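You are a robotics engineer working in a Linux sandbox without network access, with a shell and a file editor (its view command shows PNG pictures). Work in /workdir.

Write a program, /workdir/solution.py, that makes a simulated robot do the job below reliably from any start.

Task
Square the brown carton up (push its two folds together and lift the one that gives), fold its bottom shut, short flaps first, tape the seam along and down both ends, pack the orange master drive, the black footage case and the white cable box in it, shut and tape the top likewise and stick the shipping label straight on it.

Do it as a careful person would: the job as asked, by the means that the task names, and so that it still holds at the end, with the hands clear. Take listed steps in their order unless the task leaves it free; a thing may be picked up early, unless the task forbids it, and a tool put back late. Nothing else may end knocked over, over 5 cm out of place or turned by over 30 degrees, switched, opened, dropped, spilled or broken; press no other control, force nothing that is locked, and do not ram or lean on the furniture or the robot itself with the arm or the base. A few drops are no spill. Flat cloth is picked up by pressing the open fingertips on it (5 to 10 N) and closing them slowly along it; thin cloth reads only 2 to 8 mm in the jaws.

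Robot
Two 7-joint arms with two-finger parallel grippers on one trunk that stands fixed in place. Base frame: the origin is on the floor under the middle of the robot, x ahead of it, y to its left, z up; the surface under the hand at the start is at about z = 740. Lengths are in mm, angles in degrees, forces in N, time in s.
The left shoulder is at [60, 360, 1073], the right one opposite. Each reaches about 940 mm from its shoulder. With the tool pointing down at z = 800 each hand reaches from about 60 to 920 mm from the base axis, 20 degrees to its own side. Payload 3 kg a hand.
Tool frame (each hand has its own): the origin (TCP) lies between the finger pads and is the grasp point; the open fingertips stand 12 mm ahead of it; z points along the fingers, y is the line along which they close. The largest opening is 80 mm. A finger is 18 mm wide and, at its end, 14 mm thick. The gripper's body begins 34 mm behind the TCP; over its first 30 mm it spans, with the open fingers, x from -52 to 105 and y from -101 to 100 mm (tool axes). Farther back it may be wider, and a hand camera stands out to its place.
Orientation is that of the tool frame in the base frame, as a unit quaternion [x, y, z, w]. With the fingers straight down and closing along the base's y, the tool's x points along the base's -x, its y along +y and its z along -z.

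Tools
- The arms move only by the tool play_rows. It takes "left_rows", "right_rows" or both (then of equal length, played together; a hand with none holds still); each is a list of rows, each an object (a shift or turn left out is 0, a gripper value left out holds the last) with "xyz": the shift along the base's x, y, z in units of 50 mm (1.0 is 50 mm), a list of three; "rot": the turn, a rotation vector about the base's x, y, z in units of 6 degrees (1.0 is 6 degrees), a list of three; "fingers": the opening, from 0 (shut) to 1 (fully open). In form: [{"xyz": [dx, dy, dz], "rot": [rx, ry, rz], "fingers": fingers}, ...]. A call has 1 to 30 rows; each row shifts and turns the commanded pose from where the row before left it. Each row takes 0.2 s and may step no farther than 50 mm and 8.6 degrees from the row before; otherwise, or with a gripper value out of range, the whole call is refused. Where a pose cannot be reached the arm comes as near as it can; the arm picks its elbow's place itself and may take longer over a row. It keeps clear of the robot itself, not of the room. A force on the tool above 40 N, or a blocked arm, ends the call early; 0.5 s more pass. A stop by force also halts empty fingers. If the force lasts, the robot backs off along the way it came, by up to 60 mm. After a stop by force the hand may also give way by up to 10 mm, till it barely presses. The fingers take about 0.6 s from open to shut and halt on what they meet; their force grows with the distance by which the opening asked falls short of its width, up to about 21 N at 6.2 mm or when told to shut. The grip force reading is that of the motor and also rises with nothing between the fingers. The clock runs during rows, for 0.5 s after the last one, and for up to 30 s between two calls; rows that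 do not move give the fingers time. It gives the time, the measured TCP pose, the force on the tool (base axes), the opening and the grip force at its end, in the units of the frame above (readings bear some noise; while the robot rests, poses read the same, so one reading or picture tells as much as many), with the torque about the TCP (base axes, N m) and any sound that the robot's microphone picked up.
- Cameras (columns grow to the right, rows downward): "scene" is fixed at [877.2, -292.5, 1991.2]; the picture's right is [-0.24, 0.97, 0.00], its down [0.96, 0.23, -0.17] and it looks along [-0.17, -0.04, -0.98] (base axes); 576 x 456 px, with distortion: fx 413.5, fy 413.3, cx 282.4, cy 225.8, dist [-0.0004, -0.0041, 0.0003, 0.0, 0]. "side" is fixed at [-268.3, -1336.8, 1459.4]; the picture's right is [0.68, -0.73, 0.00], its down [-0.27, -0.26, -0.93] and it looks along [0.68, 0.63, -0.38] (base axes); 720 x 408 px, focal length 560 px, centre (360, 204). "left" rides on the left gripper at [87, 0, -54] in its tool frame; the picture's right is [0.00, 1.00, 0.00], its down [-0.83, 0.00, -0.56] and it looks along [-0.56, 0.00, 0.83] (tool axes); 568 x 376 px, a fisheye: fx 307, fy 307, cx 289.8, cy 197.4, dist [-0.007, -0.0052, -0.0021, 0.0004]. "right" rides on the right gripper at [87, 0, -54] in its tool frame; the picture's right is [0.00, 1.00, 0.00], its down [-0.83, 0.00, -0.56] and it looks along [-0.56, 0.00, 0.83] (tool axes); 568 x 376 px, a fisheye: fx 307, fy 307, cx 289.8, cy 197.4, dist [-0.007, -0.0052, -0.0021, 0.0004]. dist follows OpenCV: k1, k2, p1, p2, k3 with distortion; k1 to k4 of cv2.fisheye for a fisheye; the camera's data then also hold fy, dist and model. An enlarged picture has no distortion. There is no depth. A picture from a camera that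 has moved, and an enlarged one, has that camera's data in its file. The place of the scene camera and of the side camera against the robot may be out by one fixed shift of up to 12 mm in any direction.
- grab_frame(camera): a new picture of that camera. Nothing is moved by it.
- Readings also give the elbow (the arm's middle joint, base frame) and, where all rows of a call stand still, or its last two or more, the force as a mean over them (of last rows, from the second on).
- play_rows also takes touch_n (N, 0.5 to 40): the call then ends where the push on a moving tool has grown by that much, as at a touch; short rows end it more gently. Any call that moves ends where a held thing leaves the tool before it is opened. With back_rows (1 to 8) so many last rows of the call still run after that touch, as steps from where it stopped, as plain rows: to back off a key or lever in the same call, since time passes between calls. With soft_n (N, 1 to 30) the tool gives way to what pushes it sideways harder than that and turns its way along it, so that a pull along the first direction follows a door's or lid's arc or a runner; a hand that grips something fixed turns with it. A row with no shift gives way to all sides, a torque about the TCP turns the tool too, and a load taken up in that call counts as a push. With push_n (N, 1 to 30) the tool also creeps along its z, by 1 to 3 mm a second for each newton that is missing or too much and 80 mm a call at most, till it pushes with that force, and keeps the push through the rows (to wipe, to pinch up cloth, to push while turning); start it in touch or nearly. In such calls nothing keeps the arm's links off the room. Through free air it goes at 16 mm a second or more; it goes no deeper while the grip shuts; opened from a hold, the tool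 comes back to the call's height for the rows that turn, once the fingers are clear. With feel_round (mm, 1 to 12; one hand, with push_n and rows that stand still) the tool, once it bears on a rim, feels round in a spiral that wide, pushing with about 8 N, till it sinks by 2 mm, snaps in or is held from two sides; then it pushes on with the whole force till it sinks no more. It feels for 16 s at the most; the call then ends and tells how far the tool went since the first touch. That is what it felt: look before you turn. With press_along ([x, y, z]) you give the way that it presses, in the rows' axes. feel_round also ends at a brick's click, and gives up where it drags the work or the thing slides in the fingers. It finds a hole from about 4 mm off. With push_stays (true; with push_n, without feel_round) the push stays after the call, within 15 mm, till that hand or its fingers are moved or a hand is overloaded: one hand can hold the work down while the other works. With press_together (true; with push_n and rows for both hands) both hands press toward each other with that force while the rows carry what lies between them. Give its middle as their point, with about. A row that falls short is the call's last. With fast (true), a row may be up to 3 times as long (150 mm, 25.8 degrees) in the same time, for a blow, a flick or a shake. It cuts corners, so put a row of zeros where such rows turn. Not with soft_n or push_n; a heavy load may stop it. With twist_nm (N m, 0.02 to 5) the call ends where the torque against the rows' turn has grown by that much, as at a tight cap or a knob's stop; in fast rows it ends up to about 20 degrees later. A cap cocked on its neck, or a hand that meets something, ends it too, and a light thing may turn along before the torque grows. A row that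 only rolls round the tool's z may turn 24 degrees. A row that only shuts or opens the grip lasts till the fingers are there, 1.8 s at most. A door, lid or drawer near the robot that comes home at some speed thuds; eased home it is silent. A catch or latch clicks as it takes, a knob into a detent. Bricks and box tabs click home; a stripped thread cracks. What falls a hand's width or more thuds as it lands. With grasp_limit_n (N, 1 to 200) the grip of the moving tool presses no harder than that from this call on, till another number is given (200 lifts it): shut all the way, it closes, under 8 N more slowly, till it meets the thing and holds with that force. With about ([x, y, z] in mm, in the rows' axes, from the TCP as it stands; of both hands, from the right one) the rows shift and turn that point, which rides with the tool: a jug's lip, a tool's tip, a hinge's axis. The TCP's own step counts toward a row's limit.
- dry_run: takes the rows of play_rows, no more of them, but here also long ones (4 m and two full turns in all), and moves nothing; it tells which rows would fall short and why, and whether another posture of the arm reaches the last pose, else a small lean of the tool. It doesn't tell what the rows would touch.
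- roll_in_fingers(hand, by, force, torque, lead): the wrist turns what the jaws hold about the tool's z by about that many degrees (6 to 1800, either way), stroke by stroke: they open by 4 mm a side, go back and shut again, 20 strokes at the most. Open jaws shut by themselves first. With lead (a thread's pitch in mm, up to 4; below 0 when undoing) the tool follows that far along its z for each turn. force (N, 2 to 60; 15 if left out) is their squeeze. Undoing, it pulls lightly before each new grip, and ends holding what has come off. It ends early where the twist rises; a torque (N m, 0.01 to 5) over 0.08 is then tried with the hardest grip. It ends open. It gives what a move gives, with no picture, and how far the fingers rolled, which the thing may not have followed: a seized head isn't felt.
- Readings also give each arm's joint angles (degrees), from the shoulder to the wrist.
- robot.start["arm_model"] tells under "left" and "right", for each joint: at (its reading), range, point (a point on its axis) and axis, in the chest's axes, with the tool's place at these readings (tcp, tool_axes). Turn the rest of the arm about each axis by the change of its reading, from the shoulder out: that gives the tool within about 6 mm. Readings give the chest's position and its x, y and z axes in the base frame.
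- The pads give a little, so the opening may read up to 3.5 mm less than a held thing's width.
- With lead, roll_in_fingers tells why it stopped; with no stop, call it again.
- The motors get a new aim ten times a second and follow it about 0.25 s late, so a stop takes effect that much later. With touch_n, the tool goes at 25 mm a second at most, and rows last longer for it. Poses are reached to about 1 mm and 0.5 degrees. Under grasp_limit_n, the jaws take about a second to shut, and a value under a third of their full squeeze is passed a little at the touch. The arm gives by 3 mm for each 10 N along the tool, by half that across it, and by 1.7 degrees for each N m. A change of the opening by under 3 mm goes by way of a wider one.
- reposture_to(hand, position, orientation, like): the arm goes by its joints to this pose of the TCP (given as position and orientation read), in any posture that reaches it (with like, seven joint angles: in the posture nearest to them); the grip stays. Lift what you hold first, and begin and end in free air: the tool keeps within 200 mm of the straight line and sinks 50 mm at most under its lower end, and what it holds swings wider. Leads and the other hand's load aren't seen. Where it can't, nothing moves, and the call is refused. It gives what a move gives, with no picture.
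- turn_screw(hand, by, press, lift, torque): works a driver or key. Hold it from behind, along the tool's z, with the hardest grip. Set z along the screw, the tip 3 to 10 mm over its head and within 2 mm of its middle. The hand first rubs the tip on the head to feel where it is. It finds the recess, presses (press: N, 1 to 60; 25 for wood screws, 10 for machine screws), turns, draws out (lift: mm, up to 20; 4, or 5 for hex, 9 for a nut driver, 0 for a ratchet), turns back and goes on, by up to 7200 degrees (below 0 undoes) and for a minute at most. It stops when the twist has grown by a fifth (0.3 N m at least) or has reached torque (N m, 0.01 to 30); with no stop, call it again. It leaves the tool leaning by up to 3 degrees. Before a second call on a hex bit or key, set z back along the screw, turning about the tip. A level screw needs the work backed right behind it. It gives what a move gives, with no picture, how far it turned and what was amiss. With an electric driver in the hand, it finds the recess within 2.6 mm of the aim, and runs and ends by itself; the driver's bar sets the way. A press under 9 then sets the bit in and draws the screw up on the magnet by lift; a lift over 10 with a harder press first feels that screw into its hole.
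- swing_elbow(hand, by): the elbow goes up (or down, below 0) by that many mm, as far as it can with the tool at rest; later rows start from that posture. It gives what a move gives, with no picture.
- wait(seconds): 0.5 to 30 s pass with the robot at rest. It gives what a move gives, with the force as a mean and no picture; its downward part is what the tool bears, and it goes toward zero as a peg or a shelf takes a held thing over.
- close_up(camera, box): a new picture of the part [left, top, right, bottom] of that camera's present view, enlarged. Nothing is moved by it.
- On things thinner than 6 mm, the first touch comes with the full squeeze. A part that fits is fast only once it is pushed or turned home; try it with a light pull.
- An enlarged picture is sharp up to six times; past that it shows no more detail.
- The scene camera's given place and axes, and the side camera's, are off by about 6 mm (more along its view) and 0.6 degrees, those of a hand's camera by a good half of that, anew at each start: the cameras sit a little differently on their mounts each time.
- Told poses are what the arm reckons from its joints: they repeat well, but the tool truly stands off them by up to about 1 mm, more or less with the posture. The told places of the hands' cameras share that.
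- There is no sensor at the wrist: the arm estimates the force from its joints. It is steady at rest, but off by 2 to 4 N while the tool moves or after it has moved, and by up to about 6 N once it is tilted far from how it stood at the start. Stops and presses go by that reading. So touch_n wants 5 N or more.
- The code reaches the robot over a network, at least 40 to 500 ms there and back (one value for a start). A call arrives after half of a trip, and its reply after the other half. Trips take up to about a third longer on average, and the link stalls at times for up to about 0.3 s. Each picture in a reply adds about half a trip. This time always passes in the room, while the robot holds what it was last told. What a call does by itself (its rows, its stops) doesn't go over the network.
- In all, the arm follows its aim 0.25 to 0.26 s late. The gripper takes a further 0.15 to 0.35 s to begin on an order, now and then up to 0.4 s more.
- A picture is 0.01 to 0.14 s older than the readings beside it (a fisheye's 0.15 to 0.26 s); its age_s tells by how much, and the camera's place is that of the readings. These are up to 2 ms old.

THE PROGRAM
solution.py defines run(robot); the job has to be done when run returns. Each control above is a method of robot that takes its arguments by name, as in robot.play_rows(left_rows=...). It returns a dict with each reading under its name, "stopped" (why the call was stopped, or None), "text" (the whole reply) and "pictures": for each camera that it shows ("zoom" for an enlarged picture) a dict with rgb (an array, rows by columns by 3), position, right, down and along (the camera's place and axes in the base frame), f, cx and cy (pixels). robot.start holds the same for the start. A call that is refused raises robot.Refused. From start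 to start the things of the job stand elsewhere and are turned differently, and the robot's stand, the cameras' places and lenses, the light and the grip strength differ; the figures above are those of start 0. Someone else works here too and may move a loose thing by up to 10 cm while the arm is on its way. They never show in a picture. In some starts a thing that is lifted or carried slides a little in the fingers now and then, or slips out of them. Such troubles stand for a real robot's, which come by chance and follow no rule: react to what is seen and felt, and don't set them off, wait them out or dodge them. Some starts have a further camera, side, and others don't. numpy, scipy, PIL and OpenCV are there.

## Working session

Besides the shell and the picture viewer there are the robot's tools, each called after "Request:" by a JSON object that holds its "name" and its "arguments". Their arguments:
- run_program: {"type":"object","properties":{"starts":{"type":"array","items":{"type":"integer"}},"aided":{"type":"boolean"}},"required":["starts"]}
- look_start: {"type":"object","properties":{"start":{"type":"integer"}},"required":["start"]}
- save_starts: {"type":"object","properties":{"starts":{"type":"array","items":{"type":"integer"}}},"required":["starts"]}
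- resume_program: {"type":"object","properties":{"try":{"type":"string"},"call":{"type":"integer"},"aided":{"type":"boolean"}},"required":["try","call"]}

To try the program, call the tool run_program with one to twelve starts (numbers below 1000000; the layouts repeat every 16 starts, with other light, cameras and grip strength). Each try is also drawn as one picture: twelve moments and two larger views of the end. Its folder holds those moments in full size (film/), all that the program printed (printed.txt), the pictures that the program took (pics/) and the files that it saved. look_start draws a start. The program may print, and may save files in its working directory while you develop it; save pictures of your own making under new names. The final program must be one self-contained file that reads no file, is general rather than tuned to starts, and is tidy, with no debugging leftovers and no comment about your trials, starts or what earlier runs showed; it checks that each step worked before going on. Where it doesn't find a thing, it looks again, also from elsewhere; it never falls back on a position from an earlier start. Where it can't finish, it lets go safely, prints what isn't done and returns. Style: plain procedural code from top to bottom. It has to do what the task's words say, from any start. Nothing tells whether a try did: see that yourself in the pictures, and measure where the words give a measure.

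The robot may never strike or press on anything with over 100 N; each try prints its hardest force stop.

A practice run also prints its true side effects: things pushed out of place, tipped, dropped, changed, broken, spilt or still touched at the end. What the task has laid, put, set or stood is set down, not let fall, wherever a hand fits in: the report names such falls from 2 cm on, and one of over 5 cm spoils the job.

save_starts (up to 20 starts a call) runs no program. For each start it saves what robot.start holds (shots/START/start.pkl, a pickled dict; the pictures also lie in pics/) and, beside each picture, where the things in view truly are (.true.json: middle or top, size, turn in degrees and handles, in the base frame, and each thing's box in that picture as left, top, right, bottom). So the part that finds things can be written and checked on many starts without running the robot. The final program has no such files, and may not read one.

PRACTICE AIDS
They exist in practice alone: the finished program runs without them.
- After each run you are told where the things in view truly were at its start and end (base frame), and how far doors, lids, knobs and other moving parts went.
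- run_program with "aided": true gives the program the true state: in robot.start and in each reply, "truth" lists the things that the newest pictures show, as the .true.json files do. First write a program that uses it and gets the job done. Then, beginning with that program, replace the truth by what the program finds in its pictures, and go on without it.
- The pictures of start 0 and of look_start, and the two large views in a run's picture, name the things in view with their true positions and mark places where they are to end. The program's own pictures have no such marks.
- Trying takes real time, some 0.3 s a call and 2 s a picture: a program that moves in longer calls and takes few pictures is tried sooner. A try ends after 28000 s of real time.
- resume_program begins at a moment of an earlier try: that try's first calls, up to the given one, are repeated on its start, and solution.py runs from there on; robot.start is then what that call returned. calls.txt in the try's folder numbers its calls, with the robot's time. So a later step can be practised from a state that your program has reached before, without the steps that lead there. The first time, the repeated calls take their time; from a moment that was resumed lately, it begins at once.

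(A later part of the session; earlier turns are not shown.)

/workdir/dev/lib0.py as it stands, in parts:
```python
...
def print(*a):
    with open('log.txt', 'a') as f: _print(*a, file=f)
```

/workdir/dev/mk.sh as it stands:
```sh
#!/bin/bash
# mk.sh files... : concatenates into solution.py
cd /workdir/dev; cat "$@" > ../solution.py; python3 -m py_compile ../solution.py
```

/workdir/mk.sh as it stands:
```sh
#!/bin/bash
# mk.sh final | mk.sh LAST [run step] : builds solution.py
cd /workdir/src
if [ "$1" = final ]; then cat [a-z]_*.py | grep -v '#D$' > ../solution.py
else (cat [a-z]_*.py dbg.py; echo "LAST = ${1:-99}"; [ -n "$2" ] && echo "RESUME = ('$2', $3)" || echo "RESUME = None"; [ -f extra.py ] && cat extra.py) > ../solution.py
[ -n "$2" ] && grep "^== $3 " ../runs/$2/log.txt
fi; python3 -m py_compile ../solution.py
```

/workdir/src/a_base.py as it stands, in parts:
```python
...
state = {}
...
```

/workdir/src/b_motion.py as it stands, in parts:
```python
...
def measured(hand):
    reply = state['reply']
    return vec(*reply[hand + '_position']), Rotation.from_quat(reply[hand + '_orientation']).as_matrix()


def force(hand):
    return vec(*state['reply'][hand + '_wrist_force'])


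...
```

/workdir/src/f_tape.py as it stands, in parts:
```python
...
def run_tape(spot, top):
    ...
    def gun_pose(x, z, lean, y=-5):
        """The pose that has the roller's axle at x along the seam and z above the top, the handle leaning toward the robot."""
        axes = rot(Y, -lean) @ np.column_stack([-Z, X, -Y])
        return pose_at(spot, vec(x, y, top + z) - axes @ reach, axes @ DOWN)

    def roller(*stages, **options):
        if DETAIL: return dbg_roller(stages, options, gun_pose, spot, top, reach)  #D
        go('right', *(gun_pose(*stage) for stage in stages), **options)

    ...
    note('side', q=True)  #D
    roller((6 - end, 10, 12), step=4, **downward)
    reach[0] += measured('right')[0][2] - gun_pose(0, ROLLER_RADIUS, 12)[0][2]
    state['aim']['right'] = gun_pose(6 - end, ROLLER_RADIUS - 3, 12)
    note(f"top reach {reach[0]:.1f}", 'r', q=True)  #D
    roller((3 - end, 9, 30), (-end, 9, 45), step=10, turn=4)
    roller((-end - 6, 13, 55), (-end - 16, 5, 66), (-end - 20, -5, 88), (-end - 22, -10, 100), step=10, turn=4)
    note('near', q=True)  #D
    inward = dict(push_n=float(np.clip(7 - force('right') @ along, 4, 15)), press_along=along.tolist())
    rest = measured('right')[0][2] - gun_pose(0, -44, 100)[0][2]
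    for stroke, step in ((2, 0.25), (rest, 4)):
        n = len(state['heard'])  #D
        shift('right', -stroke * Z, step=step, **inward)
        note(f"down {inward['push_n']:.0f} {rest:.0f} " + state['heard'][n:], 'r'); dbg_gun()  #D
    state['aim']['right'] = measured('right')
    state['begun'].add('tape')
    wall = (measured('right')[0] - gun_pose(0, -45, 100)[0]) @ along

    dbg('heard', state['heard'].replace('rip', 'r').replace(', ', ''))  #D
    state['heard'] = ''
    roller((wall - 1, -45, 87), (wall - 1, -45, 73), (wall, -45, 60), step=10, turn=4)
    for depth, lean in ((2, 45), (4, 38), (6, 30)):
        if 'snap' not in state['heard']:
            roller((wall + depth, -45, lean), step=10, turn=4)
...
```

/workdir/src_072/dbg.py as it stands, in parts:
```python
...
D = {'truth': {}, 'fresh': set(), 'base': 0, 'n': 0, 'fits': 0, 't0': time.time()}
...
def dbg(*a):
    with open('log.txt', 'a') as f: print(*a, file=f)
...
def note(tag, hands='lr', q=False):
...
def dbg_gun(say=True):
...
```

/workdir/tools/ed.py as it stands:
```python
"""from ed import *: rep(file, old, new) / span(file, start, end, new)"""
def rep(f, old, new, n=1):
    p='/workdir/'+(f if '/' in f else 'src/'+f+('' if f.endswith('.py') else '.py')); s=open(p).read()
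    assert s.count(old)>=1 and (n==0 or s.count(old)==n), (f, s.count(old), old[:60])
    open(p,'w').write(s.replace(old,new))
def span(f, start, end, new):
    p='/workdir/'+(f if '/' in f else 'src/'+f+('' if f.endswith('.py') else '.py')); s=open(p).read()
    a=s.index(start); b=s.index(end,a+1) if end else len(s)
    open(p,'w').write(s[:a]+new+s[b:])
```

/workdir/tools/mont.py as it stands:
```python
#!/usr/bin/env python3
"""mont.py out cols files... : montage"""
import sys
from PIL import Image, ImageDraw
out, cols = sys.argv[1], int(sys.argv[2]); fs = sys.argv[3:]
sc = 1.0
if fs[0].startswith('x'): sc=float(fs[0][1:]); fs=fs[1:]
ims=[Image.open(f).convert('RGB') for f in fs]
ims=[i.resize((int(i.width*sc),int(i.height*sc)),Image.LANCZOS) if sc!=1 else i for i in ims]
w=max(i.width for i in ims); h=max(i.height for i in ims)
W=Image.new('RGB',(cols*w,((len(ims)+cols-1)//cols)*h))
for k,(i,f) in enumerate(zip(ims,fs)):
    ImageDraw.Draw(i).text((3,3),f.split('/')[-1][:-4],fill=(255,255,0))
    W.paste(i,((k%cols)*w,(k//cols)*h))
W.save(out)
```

View /workdir/pics/m.png

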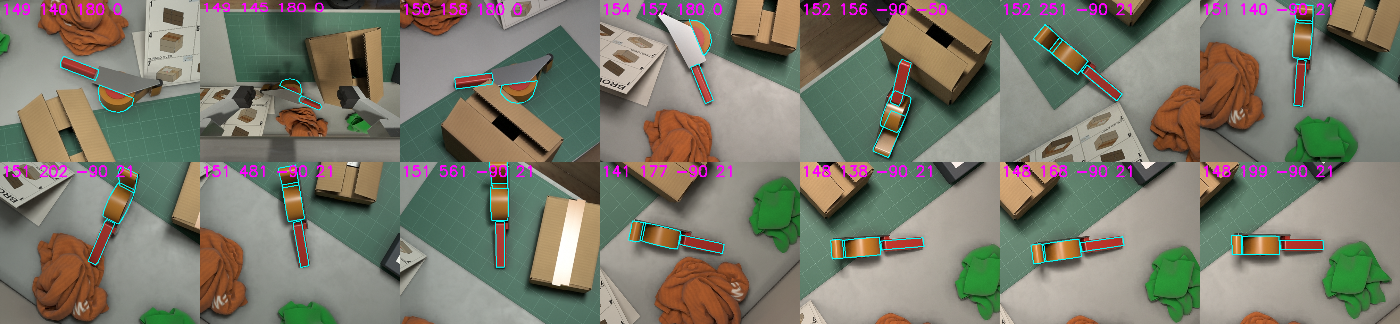

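```bash
cd /workdir && R=runs/073_start161; ls $R/pics | grep png | tail -30 | tr '\n' ' '; ls $R | grep fit2 | tr '\n' ' '; python3 tools/mont.py /workdir/pics/m.png 3 x0.9 $R/fit212.jpg $R/fit234.jpg $R/fit295.jpg
```

```text
501_zoom.png 503_scene.png 511_scene.png 512_zoom.png 514_scene.png 528_scene.png 529_zoom.png 530_zoom.png 531_zoom.png 534_side.png 542_scene.png 543_zoom.png 544_zoom.png 547_side.png 555_scene.png 556_zoom.png 557_zoom.png 560_side.png 568_scene.png 569_zoom.png 570_zoom.png 573_side.png 581_scene.png 582_zoom.png 583_zoom.png 586_side.png 594_scene.png 595_zoom.png 596_zoom.png 599_side.png fit212.jpg fit234.jpg fit235.jpg fit295.jpg 
```

View /workdir/pics/m.png

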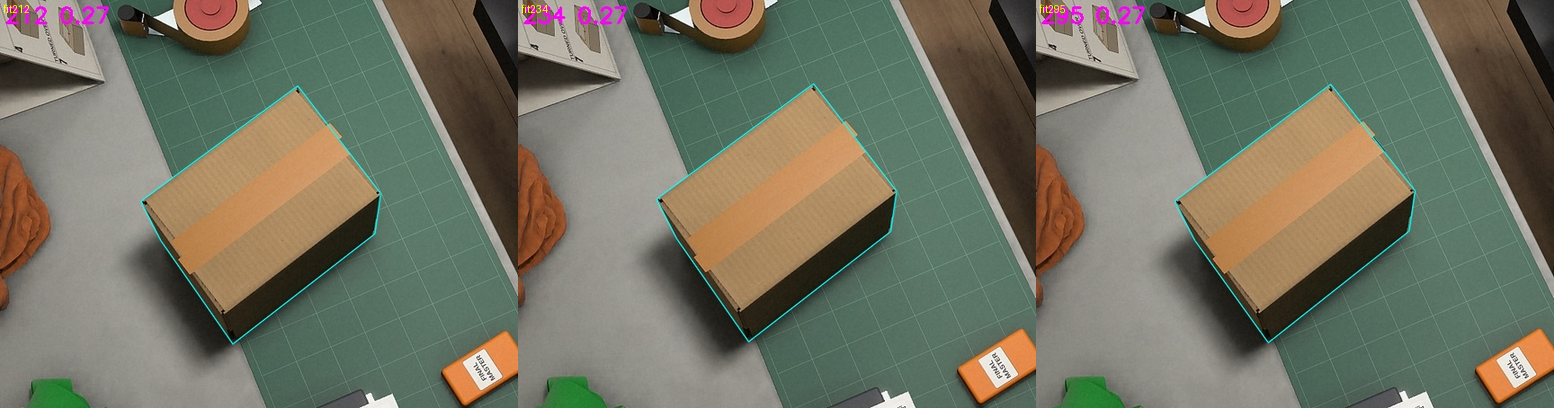

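```bash
cd /workdir && cat > /tmp/t.py <<'EOF'
import re,glob,collections,numpy as np
rows=[]
for f in sorted(glob.glob('/workdir/runs/05[3-9]*/log.txt')+glob.glob('/workdir/runs/06*/log.txt')+glob.glob('/workdir/runs/07*/log.txt')):
    cur=None
    for l in open(f):
        if '] pressed ' in l: cur=dict(f=f.split('/')[-2],downs=[])
        if cur is None: continue
        m=re.search(r'\] top reach ([\d.]+).* rip(\d+)',l)
        if m: cur['reach']=float(m[1]); cur['top']=int(m[2])
        m=re.search(r'\] near .*\|r (\S+) .*?F(\S+).* rip(\d+)',l)
        if m: cur['near']=int(m[3]); cur['F0']=m[2]; cur['z']=m[1]
        m=re.search(r'\] down (\d+) .*\|r \S+ (d\S+ )?.*F(\S+).* rip(\d+)',l)
        if m: cur['downs'].append((int(m[1]),m[2],m[3],int(m[4])))
        m=re.search(r'wall ([-\d.]+)',l)
        if m and 'cut' in l: cur['wall']=float(m[1]); cur['cut']=l.split()[2]
        m=re.match(r'rips (\d+) snaps (\d+)',l)
        if m: cur['after']=(int(m[1]),int(m[2]))
        m=re.search(r'tape end -1 ([-\d.]+)',l)
        if m and 'after' in cur: cur['c']=float(m[1]); rows.append(cur); cur=None
print(len(rows))
C=collections.Counter((r['near']-r['top'],r['downs'][0][3]-r['near'],r['downs'][1][3]-r['downs'][0][3],r['after'],r['c']>.05) for r in rows if len(r['downs'])==2 and 'top' in r)
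for k,v in sorted(C.items()): print(k,v)
for r in rows:
    if len(r['downs'])==2 and (r['downs'][1][3]==r['near'] or r['c']<.2): print(r)
EOF
python3 /tmp/t.py
```

```text
109
(0, 0, 0, (0, 1), False) 1
(0, 0, 1, (0, 1), True) 7
(0, 0, 1, (1, 1), True) 1
(0, 0, 2, (0, 1), True) 14
(0, 1, 1, (0, 1), True) 14
(0, 1, 2, (0, 1), True) 59
(1, 0, 0, (1, 2), False) 1
(1, 0, 2, (0, 1), True) 7
(1, 1, 1, (1, 1), True) 1
(1, 1, 2, (0, 1), True) 2
(2, 0, 2, (0, 1), True) 2
{'f': '063_start109', 'downs': [(7, 'd7,5,1 ', '-6,-4,-3', 13), (7, 'd7,6,1 ', '-7,-4,-3', 13)], 'reach': 168.9, 'top': 13, 'near': 13, 'F0': '0,-1,-4', 'z': '168,-457,845', 'wall': -13.1, 'cut': '30', 'after': (0, 1), 'c': 0.02}
{'f': '073_start161', 'downs': [(8, 'd6,1,0 ', '-3,-2,-7', 11), (8, 'd8,2,0 ', '-5,-2,-5', 11)], 'reach': 169.3, 'top': 10, 'near': 11, 'F0': '-1,-2,-5', 'z': '284,-362,927', 'after': (1, 2), 'c': -0.03}
```

```bash
cd /workdir && cat > /tmp/e3.py <<'EOF'
from ed import *
span('f_tape', "    inward = dict(push_n=float(np.clip(7", "    state['begun'].add('tape')", '''    for push in (7, 10):
        if push > 7:
            roller((-end - 22, -44, 100), (-end - 22, -10, 100), step=5)
        state['heard'] = ''
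        inward = dict(push_n=float(np.clip(push - force('right') @ along, 4, 15)), press_along=along.tolist())
        rest = measured('right')[0][2] - gun_pose(0, -44, 100)[0][2]
        for stroke, step in ((2, 0.25), (rest, 4)):
            n = len(state['heard'])  #D
            shift('right', -stroke * Z, step=step, **inward)
            note(f"down {inward['push_n']:.0f} {rest:.0f} " + state['heard'][n:], 'r'); dbg_gun()  #D
        state['aim']['right'] = measured('right')
        if 'rip' in state['heard']:
            break
''')
EOF
PYTHONPATH=tools:$PYTHONPATH python3 /tmp/e3.py && cat > src/extra.py <<'EOF'
_shift = shift
def shift(hand, offset, **o):
    if 'press_along' in o and abs(o['press_along'][2]) < .1:
        D['strokes'] = D.get('strokes', 0) + 1
        if D['strokes'] <= 2:
            k = int(state['robot'].start['left_position'][0]) % 2
            if k: o.pop('push_n'); o.pop('press_along')
            else: o['push_n'] = max(1, o['push_n'] - 4.5)
            dbg('WEAK', k)
    return _shift(hand, offset, **o)
_tc = tape_contrast
def tape_contrast(view, places, along):
    if len(places) == 1: cv2.imwrite(f"end{D['n']:03d}.jpg", view['rgb'][..., ::-1])
    return _tc(view, places, along)
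EOF
./mk.sh 4
```

```text
(no output)
```

Request:
{"name": "run_program", "arguments": {"starts": [159,160,162,164,168], "aided": true}}

```text
start 159: the program ran to its end; ended at 468 s after 172 calls; force stops 0; side effects: none; picture: runs/075_start159/film.png
truly, at the start (base frame, mm): brown carton middle [580.0, -135.0, 746.0], turned -90.0 degrees; orange master drive middle [473.0, 257.0, 755.0], turned 100.0 degrees; brown carton inside top [535.0, -135.0, 832.0], turned -90.0 degrees; black footage case middle [466.0, 38.0, 756.0], turned -88.0 degrees; white cable box middle [635.0, 266.0, 760.0], turned -126.0 degrees; shipping label middle [685.0, 90.0, 819.0], turned -90.0 degrees; brown carton back wall middle [580.0, -305.0, 756.0], turned to 178.0 degrees (shut 90.0, open 0.0); brown carton back top flap middle [674.0, -305.0, 756.0], turned to 0.0 degrees (shut 90.0, open 0.0); brown carton right wall middle [580.0, -340.0, 749.0], turned to 2.0 degrees (shut 90.0, open 0.0); brown carton right top flap middle [670.0, -340.0, 749.0], turned to -0.0 degrees (shut 90.0, open 0.0); green packing mat middle [595.0, -220.0, 742.0], turned -90.0 degrees; brown carton back bottom flap middle [486.0, -305.0, 756.0], turned to 0.0 degrees (shut 90.0, open 0.0); brown carton right bottom flap middle [490.0, -340.0, 749.0], turned to -0.0 degrees (shut 90.0, open 0.0); brown carton front top flap middle [674.0, -135.0, 746.0], turned to 0.0 degrees (shut 90.0, open 0.0); brown carton left wall middle [580.0, -100.0, 753.0], turned to 2.0 degrees (shut 90.0, open 0.0); brown carton left top flap middle [670.0, -100.0, 753.0], turned to 0.0 degrees (shut 90.0, open 0.0)
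truly, at the end (base frame, mm): brown carton middle [611.0, -355.0, 880.0], turned 15.0 degrees; orange master drive middle [473.0, 257.0, 755.0], turned 100.0 degrees; brown carton inside top [589.0, -271.0, 925.0], turned 15.0 degrees; black footage case middle [466.0, 38.0, 756.0], turned -88.0 degrees; white cable box middle [635.0, 267.0, 760.0], turned -126.0 degrees; shipping label middle [685.0, 90.0, 819.0], turned -90.0 degrees; brown carton right bottom flap middle [668.0, -249.0, 924.0], turned to 94.6 degrees (shut 90.0, open 0.0); brown carton right wall middle [710.0, -239.0, 880.0], turned to 87.7 degrees (shut 90.0, open 0.0); brown carton back bottom flap middle [584.0, -227.0, 931.0], turned to 90.3 degrees (shut 90.0, open 0.0); brown carton front bottom flap middle [600.0, -313.0, 931.0], turned to 90.3 degrees (shut 90.0, open 0.0); brown carton back wall middle [573.0, -185.0, 880.0], turned to 92.3 degrees (shut 90.0, open 0.0); brown carton left bottom flap middle [516.0, -292.0, 924.0], turned to 94.4 degrees (shut 90.0, open 0.0); brown carton right top flap middle [710.0, -239.0, 791.0], turned to 0.0 degrees (shut 90.0, open 0.0); brown carton left wall middle [474.0, -301.0, 880.0], turned to 87.7 degrees (shut 90.0, open 0.0); brown carton back top flap middle [573.0, -186.0, 787.0], turned to 1.2 degrees (shut 90.0, open 0.0); brown carton front top flap middle [611.0, -354.0, 787.0], turned to 1.0 degrees (shut 90.0, open 0.0)
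truly, parts that move: brown carton back wall turns from 90 (shut) to 0 (open) degrees: 178 at the start, 47.5 to 178 on the way, 92.3 at the end; brown carton back top flap turns from 90 (shut) to 0 (open) degrees: 0 at the start, 0 to 2 on the way, 1.2 at the end; brown carton right wall turns from 90 (shut) to 0 (open) degrees: 2 at the start, 2 to 132.5 on the way, 87.7 at the end; brown carton right top flap turns from 90 (shut) to 0 (open) degrees: -0 at the start, -0 to -0 on the way, 0 at the end; brown carton back bottom flap turns from 90 (shut) to 0 (open) degrees: 0 at the start, 0 to 90.4 on the way, 90.3 at the end; brown carton right bottom flap turns from 90 (shut) to 0 (open) degrees: -0 at the start, -0 to 161.5 on the way, 94.6 at the end; brown carton front top flap turns from 90 (shut) to 0 (open) degrees: 0 at the start, 0 to 1 on the way, 1 at the end; brown carton left wall turns from 90 (shut) to 0 (open) degrees: 2 at the start, 2 to 132.5 on the way, 87.7 at the end
Done: the carton is packed, taped and labelled.

start 160: the program ran to its end; ended at 615 s after 268 calls; force stops 0; side effects: none; picture: runs/075_start160/film.png
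truly, at the start (base frame, mm): brown carton middle [622.0, -117.0, 746.0], turned -90.0 degrees; orange master drive middle [541.0, 68.0, 755.0], turned -88.0 degrees; brown carton inside top [577.0, -117.0, 832.0], turned -90.0 degrees; black footage case middle [659.0, 233.0, 756.0], turned -94.0 degrees; white cable box middle [515.0, 262.0, 760.0], turned 151.0 degrees; shipping label middle [726.0, 108.0, 819.0], turned -90.0 degrees; brown carton back bottom flap middle [528.0, -287.0, 756.0], turned to 0.0 degrees (shut 90.0, open 0.0); brown carton right bottom flap middle [532.0, -322.0, 749.0], turned to -0.0 degrees (shut 90.0, open 0.0); brown carton back wall middle [622.0, -287.0, 756.0], turned to 178.0 degrees (shut 90.0, open 0.0); brown carton front bottom flap middle [528.0, -117.0, 746.0], turned to 0.0 degrees (shut 90.0, open 0.0); brown carton left bottom flap middle [532.0, -82.0, 753.0], turned to 0.0 degrees (shut 90.0, open 0.0); brown carton right wall middle [622.0, -322.0, 749.0], turned to 2.0 degrees (shut 90.0, open 0.0); green packing mat middle [637.0, -202.0, 742.0], turned -90.0 degrees; label feeder middle [752.0, 108.0, 781.0], turned -90.0 degrees; brown carton left wall middle [622.0, -82.0, 753.0], turned to 2.0 degrees (shut 90.0, open 0.0); brown carton back top flap middle [716.0, -287.0, 756.0], turned to 0.0 degrees (shut 90.0, open 0.0)
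truly, at the end (base frame, mm): brown carton middle [615.0, -348.0, 880.0], turned 17.0 degrees; orange master drive middle [541.0, 68.0, 755.0], turned -88.0 degrees; brown carton inside top [590.0, -265.0, 925.0], turned 17.0 degrees; black footage case middle [659.0, 233.0, 756.0], turned -94.0 degrees; white cable box middle [515.0, 262.0, 760.0], turned 151.0 degrees; shipping label middle [726.0, 108.0, 819.0], turned -90.0 degrees; brown carton right bottom flap middle [668.0, -240.0, 927.0], turned to 90.8 degrees (shut 90.0, open 0.0); brown carton right wall middle [710.0, -229.0, 880.0], turned to 87.8 degrees (shut 90.0, open 0.0); brown carton back bottom flap middle [583.0, -221.0, 931.0], turned to 90.2 degrees (shut 90.0, open 0.0); brown carton front bottom flap middle [603.0, -307.0, 931.0], turned to 90.3 degrees (shut 90.0, open 0.0); brown carton back wall middle [571.0, -180.0, 880.0], turned to 92.2 degrees (shut 90.0, open 0.0); brown carton left bottom flap middle [518.0, -289.0, 926.0], turned to 91.8 degrees (shut 90.0, open 0.0); brown carton right top flap middle [710.0, -229.0, 791.0], turned to -0.0 degrees (shut 90.0, open 0.0); brown carton left wall middle [476.0, -299.0, 880.0], turned to 87.8 degrees (shut 90.0, open 0.0); brown carton back top flap middle [571.0, -181.0, 787.0], turned to 1.3 degrees (shut 90.0, open 0.0); brown carton front top flap middle [615.0, -347.0, 787.0], turned to 1.2 degrees (shut 90.0, open 0.0)
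truly, parts that move: brown carton back bottom flap turns from 90 (shut) to 0 (open) degrees: 0 at the start, 0 to 90.3 on the way, 90.2 at the end; brown carton right bottom flap turns from 90 (shut) to 0 (open) degrees: -0 at the start, -0 to 163.6 on the way, 90.8 at the end; brown carton back wall turns from 90 (shut) to 0 (open) degrees: 178 at the start, 46.6 to 178 on the way, 92.2 at the end; brown carton front bottom flap turns from 90 (shut) to 0 (open) degrees: 0 at the start, -0.4 to 90.3 on the way, 90.3 at the end; brown carton left bottom flap turns from 90 (shut) to 0 (open) degrees: 0 at the start, 0 to 163.1 on the way, 91.8 at the end; brown carton right wall turns from 90 (shut) to 0 (open) degrees: 2 at the start, 2 to 133.4 on the way, 87.8 at the end; brown carton left wall turns from 90 (shut) to 0 (open) degrees: 2 at the start, 2 to 133.4 on the way, 87.8 at the end; brown carton back top flap turns from 90 (shut) to 0 (open) degrees: 0 at the start, -0.1 to 2.8 on the way, 1.3 at the end
An attempt to tape the bottom failed: the tape does not run along the seam and down both ends
Done: the carton is packed, taped and labelled.

start 162: the program ran to its end; ended at 390 s after 175 calls; force stops 0; side effects: none; picture: runs/075_start162/film.png
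truly, at the start (base frame, mm): brown carton middle [580.0, -185.0, 746.0], turned -90.0 degrees; orange master drive middle [479.0, 10.0, 755.0], turned -115.0 degrees; brown carton inside top [535.0, -185.0, 832.0], turned -90.0 degrees; black footage case middle [448.0, 135.0, 756.0], turned 100.0 degrees; white cable box middle [568.0, 217.0, 759.0], turned 79.0 degrees; shipping label middle [685.0, 40.0, 819.0], turned -90.0 degrees; brown carton back bottom flap middle [486.0, -355.0, 756.0], turned to 0.0 degrees (shut 90.0, open 0.0); brown carton back wall middle [580.0, -355.0, 756.0], turned to 178.0 degrees (shut 90.0, open 0.0); green packing mat middle [595.0, -270.0, 742.0], turned -90.0 degrees; brown carton front bottom flap middle [486.0, -185.0, 746.0], turned to 0.0 degrees (shut 90.0, open 0.0); brown carton left bottom flap middle [490.0, -150.0, 753.0], turned to 0.0 degrees (shut 90.0, open 0.0); brown carton back top flap middle [674.0, -355.0, 756.0], turned to 0.0 degrees (shut 90.0, open 0.0); label feeder middle [711.0, 40.0, 781.0], turned -90.0 degrees; brown carton left wall middle [580.0, -150.0, 753.0], turned to 2.0 degrees (shut 90.0, open 0.0); brown carton front top flap middle [674.0, -185.0, 746.0], turned to 0.0 degrees (shut 90.0, open 0.0); brown carton left top flap middle [670.0, -150.0, 753.0], turned to 0.0 degrees (shut 90.0, open 0.0)
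truly, at the end (base frame, mm): brown carton middle [613.0, -350.0, 880.0], turned 16.0 degrees; orange master drive middle [479.0, 10.0, 755.0], turned -115.0 degrees; brown carton inside top [589.0, -267.0, 925.0], turned 16.0 degrees; black footage case middle [448.0, 135.0, 756.0], turned 100.0 degrees; white cable box middle [568.0, 217.0, 759.0], turned 79.0 degrees; shipping label middle [685.0, 40.0, 819.0], turned -90.0 degrees; brown carton right bottom flap middle [667.0, -243.0, 926.0], turned to 91.0 degrees (shut 90.0, open 0.0); brown carton right wall middle [709.0, -232.0, 880.0], turned to 87.8 degrees (shut 90.0, open 0.0); brown carton back bottom flap middle [583.0, -223.0, 931.0], turned to 90.2 degrees (shut 90.0, open 0.0); brown carton front bottom flap middle [601.0, -309.0, 931.0], turned to 90.2 degrees (shut 90.0, open 0.0); brown carton back wall middle [571.0, -182.0, 880.0], turned to 92.2 degrees (shut 90.0, open 0.0); brown carton left bottom flap middle [517.0, -289.0, 927.0], turned to 90.5 degrees (shut 90.0, open 0.0); brown carton right top flap middle [709.0, -232.0, 791.0], turned to 0.0 degrees (shut 90.0, open 0.0); brown carton left wall middle [475.0, -299.0, 880.0], turned to 87.8 degrees (shut 90.0, open 0.0); brown carton back top flap middle [572.0, -183.0, 787.0], turned to 1.8 degrees (shut 90.0, open 0.0); brown carton front top flap middle [613.0, -349.0, 787.0], turned to 0.9 degrees (shut 90.0, open 0.0)
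truly, parts that move: brown carton back bottom flap turns from 90 (shut) to 0 (open) degrees: 0 at the start, 0 to 90.3 on the way, 90.2 at the end; brown carton back wall turns from 90 (shut) to 0 (open) degrees: 178 at the start, 45.7 to 178 on the way, 92.2 at the end; brown carton front bottom flap turns from 90 (shut) to 0 (open) degrees: 0 at the start, -0.2 to 90.3 on the way, 90.2 at the end; brown carton left bottom flap turns from 90 (shut) to 0 (open) degrees: 0 at the start, 0 to 162.6 on the way, 90.5 at the end; brown carton back top flap turns from 90 (shut) to 0 (open) degrees: 0 at the start, 0 to 3.3 on the way, 1.8 at the end; brown carton left wall turns from 90 (shut) to 0 (open) degrees: 2 at the start, 2 to 134.3 on the way, 87.8 at the end; brown carton front top flap turns from 90 (shut) to 0 (open) degrees: 0 at the start, 0 to 1.2 on the way, 0.9 at the end; brown carton left top flap turns from 90 (shut) to 0 (open) degrees: 0 at the start, 0 to 0 on the way, 0 at the end
Done: the carton is packed, taped and labelled.

start 164: the program ran to its end; ended at 435 s after 178 calls; force stops 0; side effects: none; picture: runs/075_start164/film.png
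truly, at the start (base frame, mm): brown carton middle [656.0, -181.0, 746.0], turned -90.0 degrees; orange master drive middle [583.0, 24.0, 755.0], turned 96.0 degrees; brown carton inside top [611.0, -181.0, 832.0], turned -90.0 degrees; black footage case middle [567.0, 122.0, 756.0], turned -46.0 degrees; white cable box middle [644.0, 314.0, 758.0], turned 171.0 degrees; shipping label middle [785.0, 90.0, 819.0], turned -90.0 degrees; brown carton front bottom flap middle [562.0, -181.0, 746.0], turned to 0.0 degrees (shut 90.0, open 0.0); brown carton left bottom flap middle [566.0, -146.0, 753.0], turned to 0.0 degrees (shut 90.0, open 0.0); brown carton back bottom flap middle [562.0, -351.0, 756.0], turned to 0.0 degrees (shut 90.0, open 0.0); brown carton right bottom flap middle [566.0, -386.0, 749.0], turned to -0.0 degrees (shut 90.0, open 0.0); brown carton left wall middle [656.0, -146.0, 753.0], turned to 2.0 degrees (shut 90.0, open 0.0); brown carton back wall middle [656.0, -351.0, 756.0], turned to 178.0 degrees (shut 90.0, open 0.0); green packing mat middle [695.0, -220.0, 742.0], turned -90.0 degrees; brown carton right wall middle [656.0, -386.0, 749.0], turned to 2.0 degrees (shut 90.0, open 0.0); brown carton left top flap middle [746.0, -146.0, 753.0], turned to 0.0 degrees (shut 90.0, open 0.0); brown carton front top flap middle [750.0, -181.0, 746.0], turned to 0.0 degrees (shut 90.0, open 0.0)
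truly, at the end (base frame, mm): brown carton middle [628.0, -342.0, 880.0], turned 12.0 degrees; orange master drive middle [583.0, 24.0, 755.0], turned 96.0 degrees; brown carton inside top [610.0, -257.0, 925.0], turned 12.0 degrees; black footage case middle [567.0, 122.0, 756.0], turned -46.0 degrees; white cable box middle [644.0, 314.0, 758.0], turned 171.0 degrees; shipping label middle [785.0, 90.0, 819.0], turned -90.0 degrees; brown carton right bottom flap middle [690.0, -239.0, 925.0], turned to 93.3 degrees (shut 90.0, open 0.0); brown carton right wall middle [733.0, -232.0, 880.0], turned to 87.8 degrees (shut 90.0, open 0.0); brown carton back bottom flap middle [608.0, -213.0, 931.0], turned to 90.2 degrees (shut 90.0, open 0.0); brown carton front bottom flap middle [619.0, -300.0, 931.0], turned to 90.3 degrees (shut 90.0, open 0.0); brown carton back wall middle [599.0, -171.0, 880.0], turned to 92.2 degrees (shut 90.0, open 0.0); brown carton left bottom flap middle [537.0, -274.0, 924.0], turned to 94.2 degrees (shut 90.0, open 0.0); brown carton right top flap middle [733.0, -232.0, 791.0], turned to 0.0 degrees (shut 90.0, open 0.0); brown carton left wall middle [494.0, -281.0, 880.0], turned to 87.8 degrees (shut 90.0, open 0.0); brown carton back top flap middle [599.0, -172.0, 787.0], turned to 1.3 degrees (shut 90.0, open 0.0); brown carton front top flap middle [628.0, -342.0, 787.0], turned to 1.2 degrees (shut 90.0, open 0.0)
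truly, parts that move: brown carton front bottom flap turns from 90 (shut) to 0 (open) degrees: 0 at the start, -0.1 to 90.4 on the way, 90.3 at the end; brown carton left bottom flap turns from 90 (shut) to 0 (open) degrees: 0 at the start, 0 to 163.5 on the way, 94.2 at the end; brown carton back bottom flap turns from 90 (shut) to 0 (open) degrees: 0 at the start, 0 to 90.4 on the way, 90.2 at the end; brown carton right bottom flap turns from 90 (shut) to 0 (open) degrees: -0 at the start, -0 to 164.7 on the way, 93.3 at the end; brown carton left wall turns from 90 (shut) to 0 (open) degrees: 2 at the start, 2 to 132.7 on the way, 87.8 at the end; brown carton back wall turns from 90 (shut) to 0 (open) degrees: 178 at the start, 47.3 to 178 on the way, 92.2 at the end; brown carton right wall turns from 90 (shut) to 0 (open) degrees: 2 at the start, 2 to 132.7 on the way, 87.8 at the end; brown carton left top flap turns from 90 (shut) to 0 (open) degrees: 0 at the start, 0 to 0 on the way, 0 at the end
Done: the carton is packed, taped and labelled.

start 168: the program ran to its end; ended at 480 s after 192 calls; force stops 0; side effects: none; picture: runs/075_start168/film.png
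truly, at the start (base frame, mm): brown carton middle [580.0, -85.0, 746.0], turned -90.0 degrees; orange master drive middle [551.0, 86.0, 755.0], turned -73.0 degrees; brown carton inside top [535.0, -85.0, 832.0], turned -90.0 degrees; black footage case middle [429.0, 150.0, 756.0], turned 177.0 degrees; white cable box middle [518.0, 364.0, 758.0], turned -146.0 degrees; shipping label middle [685.0, 140.0, 819.0], turned -90.0 degrees; brown carton back wall middle [580.0, -255.0, 756.0], turned to 178.0 degrees (shut 90.0, open 0.0); brown carton back bottom flap middle [486.0, -255.0, 756.0], turned to 0.0 degrees (shut 90.0, open 0.0); green packing mat middle [595.0, -170.0, 742.0], turned -90.0 degrees; brown carton right wall middle [580.0, -290.0, 749.0], turned to 2.0 degrees (shut 90.0, open 0.0); brown carton right bottom flap middle [490.0, -290.0, 749.0], turned to -0.0 degrees (shut 90.0, open 0.0); brown carton front bottom flap middle [486.0, -85.0, 746.0], turned to 0.0 degrees (shut 90.0, open 0.0); brown carton left wall middle [580.0, -50.0, 753.0], turned to 2.0 degrees (shut 90.0, open 0.0); brown carton left bottom flap middle [490.0, -50.0, 753.0], turned to 0.0 degrees (shut 90.0, open 0.0); brown carton back top flap middle [674.0, -255.0, 756.0], turned to 0.0 degrees (shut 90.0, open 0.0); brown carton right top flap middle [670.0, -290.0, 749.0], turned to -0.0 degrees (shut 90.0, open 0.0)
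truly, at the end (base frame, mm): brown carton middle [615.0, -349.0, 880.0], turned 17.0 degrees; orange master drive middle [551.0, 86.0, 755.0], turned -73.0 degrees; brown carton inside top [590.0, -266.0, 925.0], turned 17.0 degrees; black footage case middle [429.0, 150.0, 756.0], turned 177.0 degrees; white cable box middle [518.0, 365.0, 758.0], turned -146.0 degrees; shipping label middle [685.0, 140.0, 819.0], turned -90.0 degrees; brown carton right bottom flap middle [668.0, -240.0, 924.0], turned to 94.5 degrees (shut 90.0, open 0.0); brown carton right wall middle [709.0, -229.0, 880.0], turned to 87.8 degrees (shut 90.0, open 0.0); brown carton back bottom flap middle [583.0, -222.0, 931.0], turned to 90.3 degrees (shut 90.0, open 0.0); brown carton front bottom flap middle [602.0, -307.0, 931.0], turned to 90.3 degrees (shut 90.0, open 0.0); brown carton back wall middle [571.0, -181.0, 880.0], turned to 92.2 degrees (shut 90.0, open 0.0); brown carton left bottom flap middle [518.0, -289.0, 925.0], turned to 93.5 degrees (shut 90.0, open 0.0); brown carton right top flap middle [709.0, -230.0, 791.0], turned to 0.0 degrees (shut 90.0, open 0.0); brown carton left wall middle [476.0, -300.0, 880.0], turned to 87.8 degrees (shut 90.0, open 0.0); brown carton back top flap middle [571.0, -182.0, 787.0], turned to 1.6 degrees (shut 90.0, open 0.0); brown carton front top flap middle [614.0, -348.0, 787.0], turned to 1.0 degrees (shut 90.0, open 0.0)
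truly, parts that move: brown carton back wall turns from 90 (shut) to 0 (open) degrees: 178 at the start, 47.7 to 178 on the way, 92.2 at the end; brown carton back bottom flap turns from 90 (shut) to 0 (open) degrees: 0 at the start, 0 to 90.4 on the way, 90.3 at the end; brown carton right wall turns from 90 (shut) to 0 (open) degrees: 2 at the start, 2 to 132.3 on the way, 87.8 at the end; brown carton right bottom flap turns from 90 (shut) to 0 (open) degrees: -0 at the start, -0 to 162.9 on the way, 94.5 at the end; brown carton front bottom flap turns from 90 (shut) to 0 (open) degrees: 0 at the start, -0.3 to 90.4 on the way, 90.3 at the end; brown carton left wall turns from 90 (shut) to 0 (open) degrees: 2 at the start, 2 to 132.3 on the way, 87.8 at the end; brown carton left bottom flap turns from 90 (shut) to 0 (open) degrees: 0 at the start, 0 to 161.9 on the way, 93.5 at the end; brown carton back top flap turns from 90 (shut) to 0 (open) degrees: 0 at the start, 0 to 3.2 on the way, 1.6 at the end
Done: the carton is packed, taped and labelled.
```

```bash
cd /workdir && for d in runs/075_*; do echo "# $d"; grep "WEAK\|\] down\|^rips\|tape end\|snap'\|cut " $d/log.txt | sed 's/ bb90.*rw88//; s/ bb90.*rb9[0-9]//' | cut -c1-90; done; python3 tools/mont.py /workdir/pics/m.png 4 x0.6 $(for d in runs/075_*; do ls $d/end*.jpg | awk 'NR%2==1'; done)
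```

```text
# runs/075_start159
WEAK 0
[142] down 8 35  |r 290,-356,927 d5,1,1 F-0,-0,-2 o22 
WEAK 0
[143] down 8 35 rip |r 293,-355,892 d8,2,2 F-3,-1,-2 o22 rip1
[145] cut 45 wall -14.2 |r 371,-335,1032 F-4,0,-1 o22 rip1
   [146] extra {'heard': 'snap'}
[146] cut 38 wall -14.2 |r 390,-330,1043 e1.1 F-7,-2,1 o22 rip1
rips 1 snaps 1
   tape end -1 0.55 along 0.35
   tape end 1 0.29
# runs/075_start160
   [140] extra {'heard': 'snap'}
WEAK 1
[142] down 6 35  |r 284,-357,927 d1,-2,1 F1,-0,-4 o22 
WEAK 1
[143] down 6 35  |r 284,-357,893 d1,-2,2 F2,0,-4 o22 
[145] down 8 34 rip |r 293,-352,926 d10,3,1 F-4,-1,-2 o22 rip1
[146] down 8 34 rip, rip |r 296,-351,892 d13,4,0 F-2,-1,-2 o22 rip3
[148] cut 45 wall -8.9 |r 374,-332,1032 e1.1 F-2,-1,-6 o22 
   [149] extra {'heard': 'snap'}
[149] cut 38 wall -8.9 |r 394,-328,1043 e1.5 F-4,-1,-2 o22 
rips 0 snaps 1
   tape end -1 0.50 along -0.02
   tape end 1 0.28
   tape end -1 0.51 along -0.01
   tape end 1 0.29
[238] down 4 34 rip |r 296,-358,927 d7,-0,1 F-2,-0,-3 o22 rip1
[239] down 4 34 rip, rip |r 298,-357,893 d9,0,1 F-2,0,-3 o22 rip3
[241] cut 45 wall -13.7 |r 376,-332,1032 e1.1 F-1,0,-5 o22 
   [242] extra {'heard': 'snap'}
[242] cut 38 wall -13.7 |r 394,-327,1043 e1.1 F-4,-1,-2 o22 
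rips 0 snaps 1
   tape end -1 0.54 along 0.18
   tape end 1 0.29
# runs/075_start162
WEAK 1
[142] down 8 34  |r 282,-358,927 d-2,-2,1 F-1,-1,-3 o22 
WEAK 1
[143] down 8 34  |r 283,-358,892 d-1,-2,1 F-3,0,-2 o22 
[145] down 12 35 rip |r 291,-354,927 d7,2,1 F-7,-2,-4 o22 rip1
[146] down 12 35 rip |r 296,-353,892 d12,3,1 F-9,-3,-2 o22 rip2
[148] cut 45 wall -10.0 |r 374,-333,1033 e1.1 F-7,-1,-3 o22 
   [149] extra {'heard': 'snap'}
[149] cut 38 wall -10.0 |r 392,-328,1043 e1.8 F-10,-1,-1 o22 
rips 0 snaps 1
   tape end -1 0.54 along 0.27
   tape end 1 0.29
# runs/075_start164
WEAK 1
[140] down 9 35  |r 298,-317,928 d1,1,2 F-2,2,-1 o22 
WEAK 1
[141] down 9 35  |r 298,-318,893 d1,1,2 F-2,1,-1 o22 
[143] down 12 34 rip |r 306,-317,927 d9,1,1 F-7,2,-1 o22 rip1
[144] down 12 34 rip, rip |r 310,-316,893 d13,2,1 F-8,1,-0 o22 rip3
[146] cut 45 wall -8.9 |r 390,-302,1032 e1.1 F-7,2,-2 o22 
   [147] extra {'heard': 'snap'}
[147] cut 38 wall -8.9 |r 408,-300,1043 e1.5 F-12,-0,2 o22 
rips 0 snaps 1
   tape end -1 0.56 along 0.43
   tape end 1 0.27
# runs/075_start168
WEAK 1
[159] down 10 36  |r 285,-359,928 d-1,1,2 F-2,-5,-2 o22 
WEAK 1
[160] down 10 36  |r 284,-359,892 d-2,1,2 F-1,-4,-3 o22 
[162] down 13 35 rip |r 294,-358,927 d8,2,1 F-6,-6,-3 o22 rip1
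[163] down 13 35 rip, rip |r 298,-357,893 d12,3,2 F-8,-7,-2 o22 rip3
[165] cut 45 wall -9.1 |r 376,-336,1033 e1.0 F-4,-6,-4 o22 
   [166] extra {'heard': 'snap'}
[166] cut 38 wall -9.1 |r 395,-330,1043 e1.0 F-8,-8,-2 o22 
rips 0 snaps 1
   tape end -1 0.51 along 0.28
   tape end 1 0.27
```

View /workdir/pics/m.png

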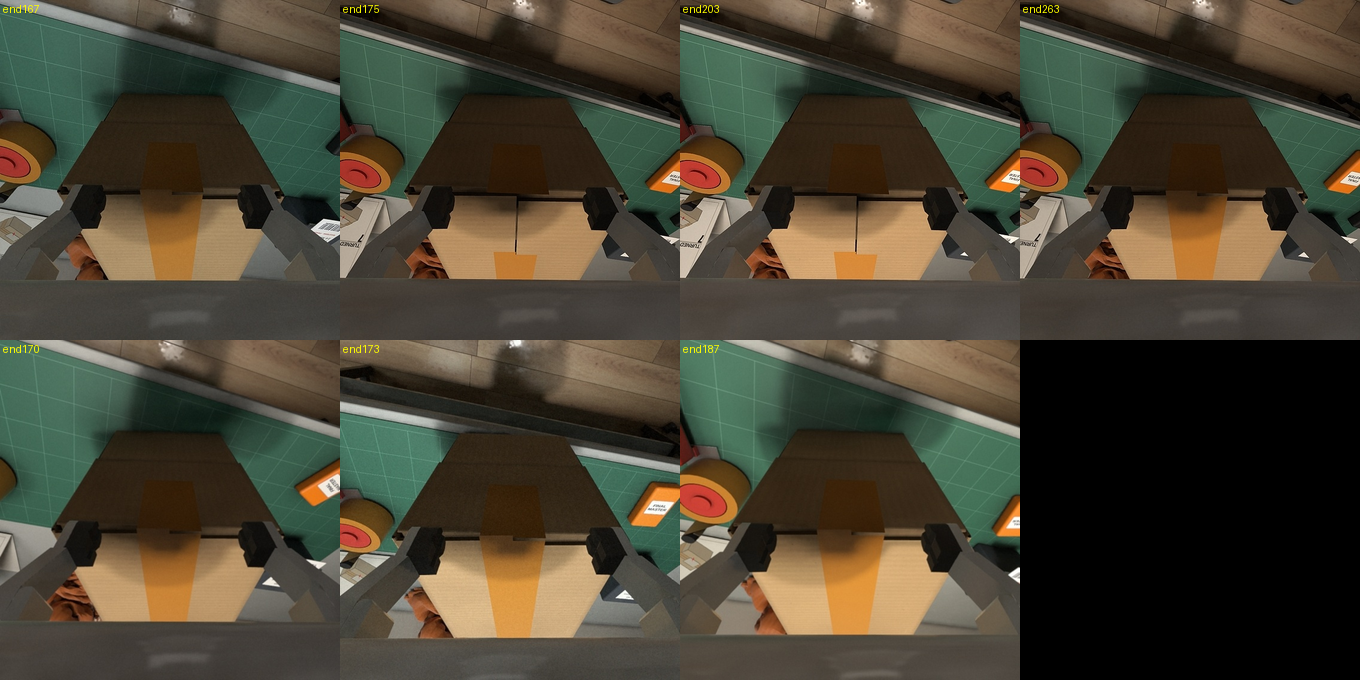

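```bash
cd /workdir && rm src/extra.py; grep "pressed\|free \|mid \|side \|top reach\|near " runs/075_start160/log.txt | sed 's/ bb90.*r[wb][0-9]* / /; s/|l .*|r/|r/; s/ q[-0-9,]*//' | cut -c1-120; cat > /tmp/t.py <<'EOF'
import re,glob,collections,numpy as np
rows=[]
def P(l):
    r=l[l.index('|r'):]; d=re.search(r' d(\S+)',r); F=re.search(r' F(\S+)',r); n=re.search(r'rip(\d+)',r)
    return (float(d[1].split(',')[2]) if d else 0, float(F[1].split(',')[2]), int(n[1]) if n else 0)
for f in sorted(glob.glob('/workdir/runs/05[3-9]*/log.txt')+glob.glob('/workdir/runs/06*/log.txt')+glob.glob('/workdir/runs/07*/log.txt')):
    cur=None
    for l in open(f):
        if '] pressed ' in l: cur=dict(f=f.split('/')[-2])
        if cur is None: continue
        for k in ('free','mid','side','top reach','near'):
            if f'] {k} ' in l: cur[k]=P(l)
        m=re.search(r'top reach ([\d.]+)',l)
        if m: cur['reach']=float(m[1])
        m=re.search(r'tape end -1 .* along ([-\d.]+)',l)
        if m and 'near' in cur: cur['c']=float(m[1]); rows.append(cur); cur=None
A=np.array([(r['free'][1],r['mid'][1]-r['free'][1],r['top reach'][1]-r['free'][1],r['mid'][0],r['top reach'][0],r['mid'][2]-r['free'][2],r['top reach'][2]-r['side'][2],r['reach']) for r in rows])
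np.set_printoptions(suppress=True,precision=1)
print('Ffree dFmid dFtop dmid dtop rips1 rips2 reach');print(np.percentile(A,[0,5,25,50,75,95,100],axis=0),len(A))
print(collections.Counter(map(tuple,A[:,5:7].astype(int).tolist())))
for r,a in zip(rows,A):
    if r['c']<.06 or a[6]<4 or a[5]<2: print(r['f'],a,r['c'])
EOF
python3 /tmp/t.py
```

```text
[30] beside |r 597,-407,763 F1,1,-0 o20  
[55] beside |r 623,-431,860 F2,-0,0 rw70 
[130] pressed 7 |r 752,-237,1063 d2,0,1 e1.9 F8,1,-4 o23 rip1
[133] free |r 648,-263,1105 F3,1,-4 o22 rip2
[135] mid |r 607,-273,1118 d1,1,4 e1.0 F4,3,7 o23 rip6
[137] side |r 607,-273,1118 d1,1,5 e1.0 F3,1,7 o23 rip7
[139] top reach 169.5 |r 478,-308,1118 d1,-1,3 F2,0,4 o22 rip8
[141] near |r 284,-356,928 F1,-0,-4 o22 rip8
[226] pressed 7 |r 754,-226,1062 e1.7 F6,0,-6 o23 rip1
[229] free |r 648,-256,1105 d-2,-1,-1 F2,2,-3 o22 rip2
[231] mid |r 608,-268,1117 d-1,-1,4 e1.3 F5,3,7 o23 rip6
[233] side |r 608,-268,1117 d-1,-1,4 e1.2 F2,1,8 o23 rip6
[235] top reach 169.3 |r 479,-305,1118 d-2,-2,3 F5,2,6 o22 rip10
[237] near |r 287,-360,928 d-3,-3,0 F3,0,-3 o22 rip10
Ffree dFmid dFtop dmid dtop rips1 rips2 reach
[[-11.    4.    5.    3.    3.    3.    1.  167.8]
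 [ -8.    7.    7.    3.    3.    3.    4.  168. ]
 [ -5.    8.    8.    3.    3.    3.    5.  168.5]
 [ -4.   10.   10.    4.    3.    4.    5.  169. ]
 [ -3.   12.   12.    4.    3.    4.    6.  169.3]
 [ -1.   14.8  14.    5.    3.    5.    7.  170.3]
 [  0.   18.   17.    6.    3.    5.    7.  171.5]] 125
Counter({(4, 5): 36, (3, 5): 18, (4, 6): 18, (3, 6): 17, (4, 4): 10, (5, 5): 8, (3, 7): 7, (3, 4): 4, (5, 4): 3, (5, 6): 2, (4, 7): 1, (4, 1): 1})
075_start160 [ -4.   11.    8.    4.    3.    4.    1.  169.5] -0.02
```

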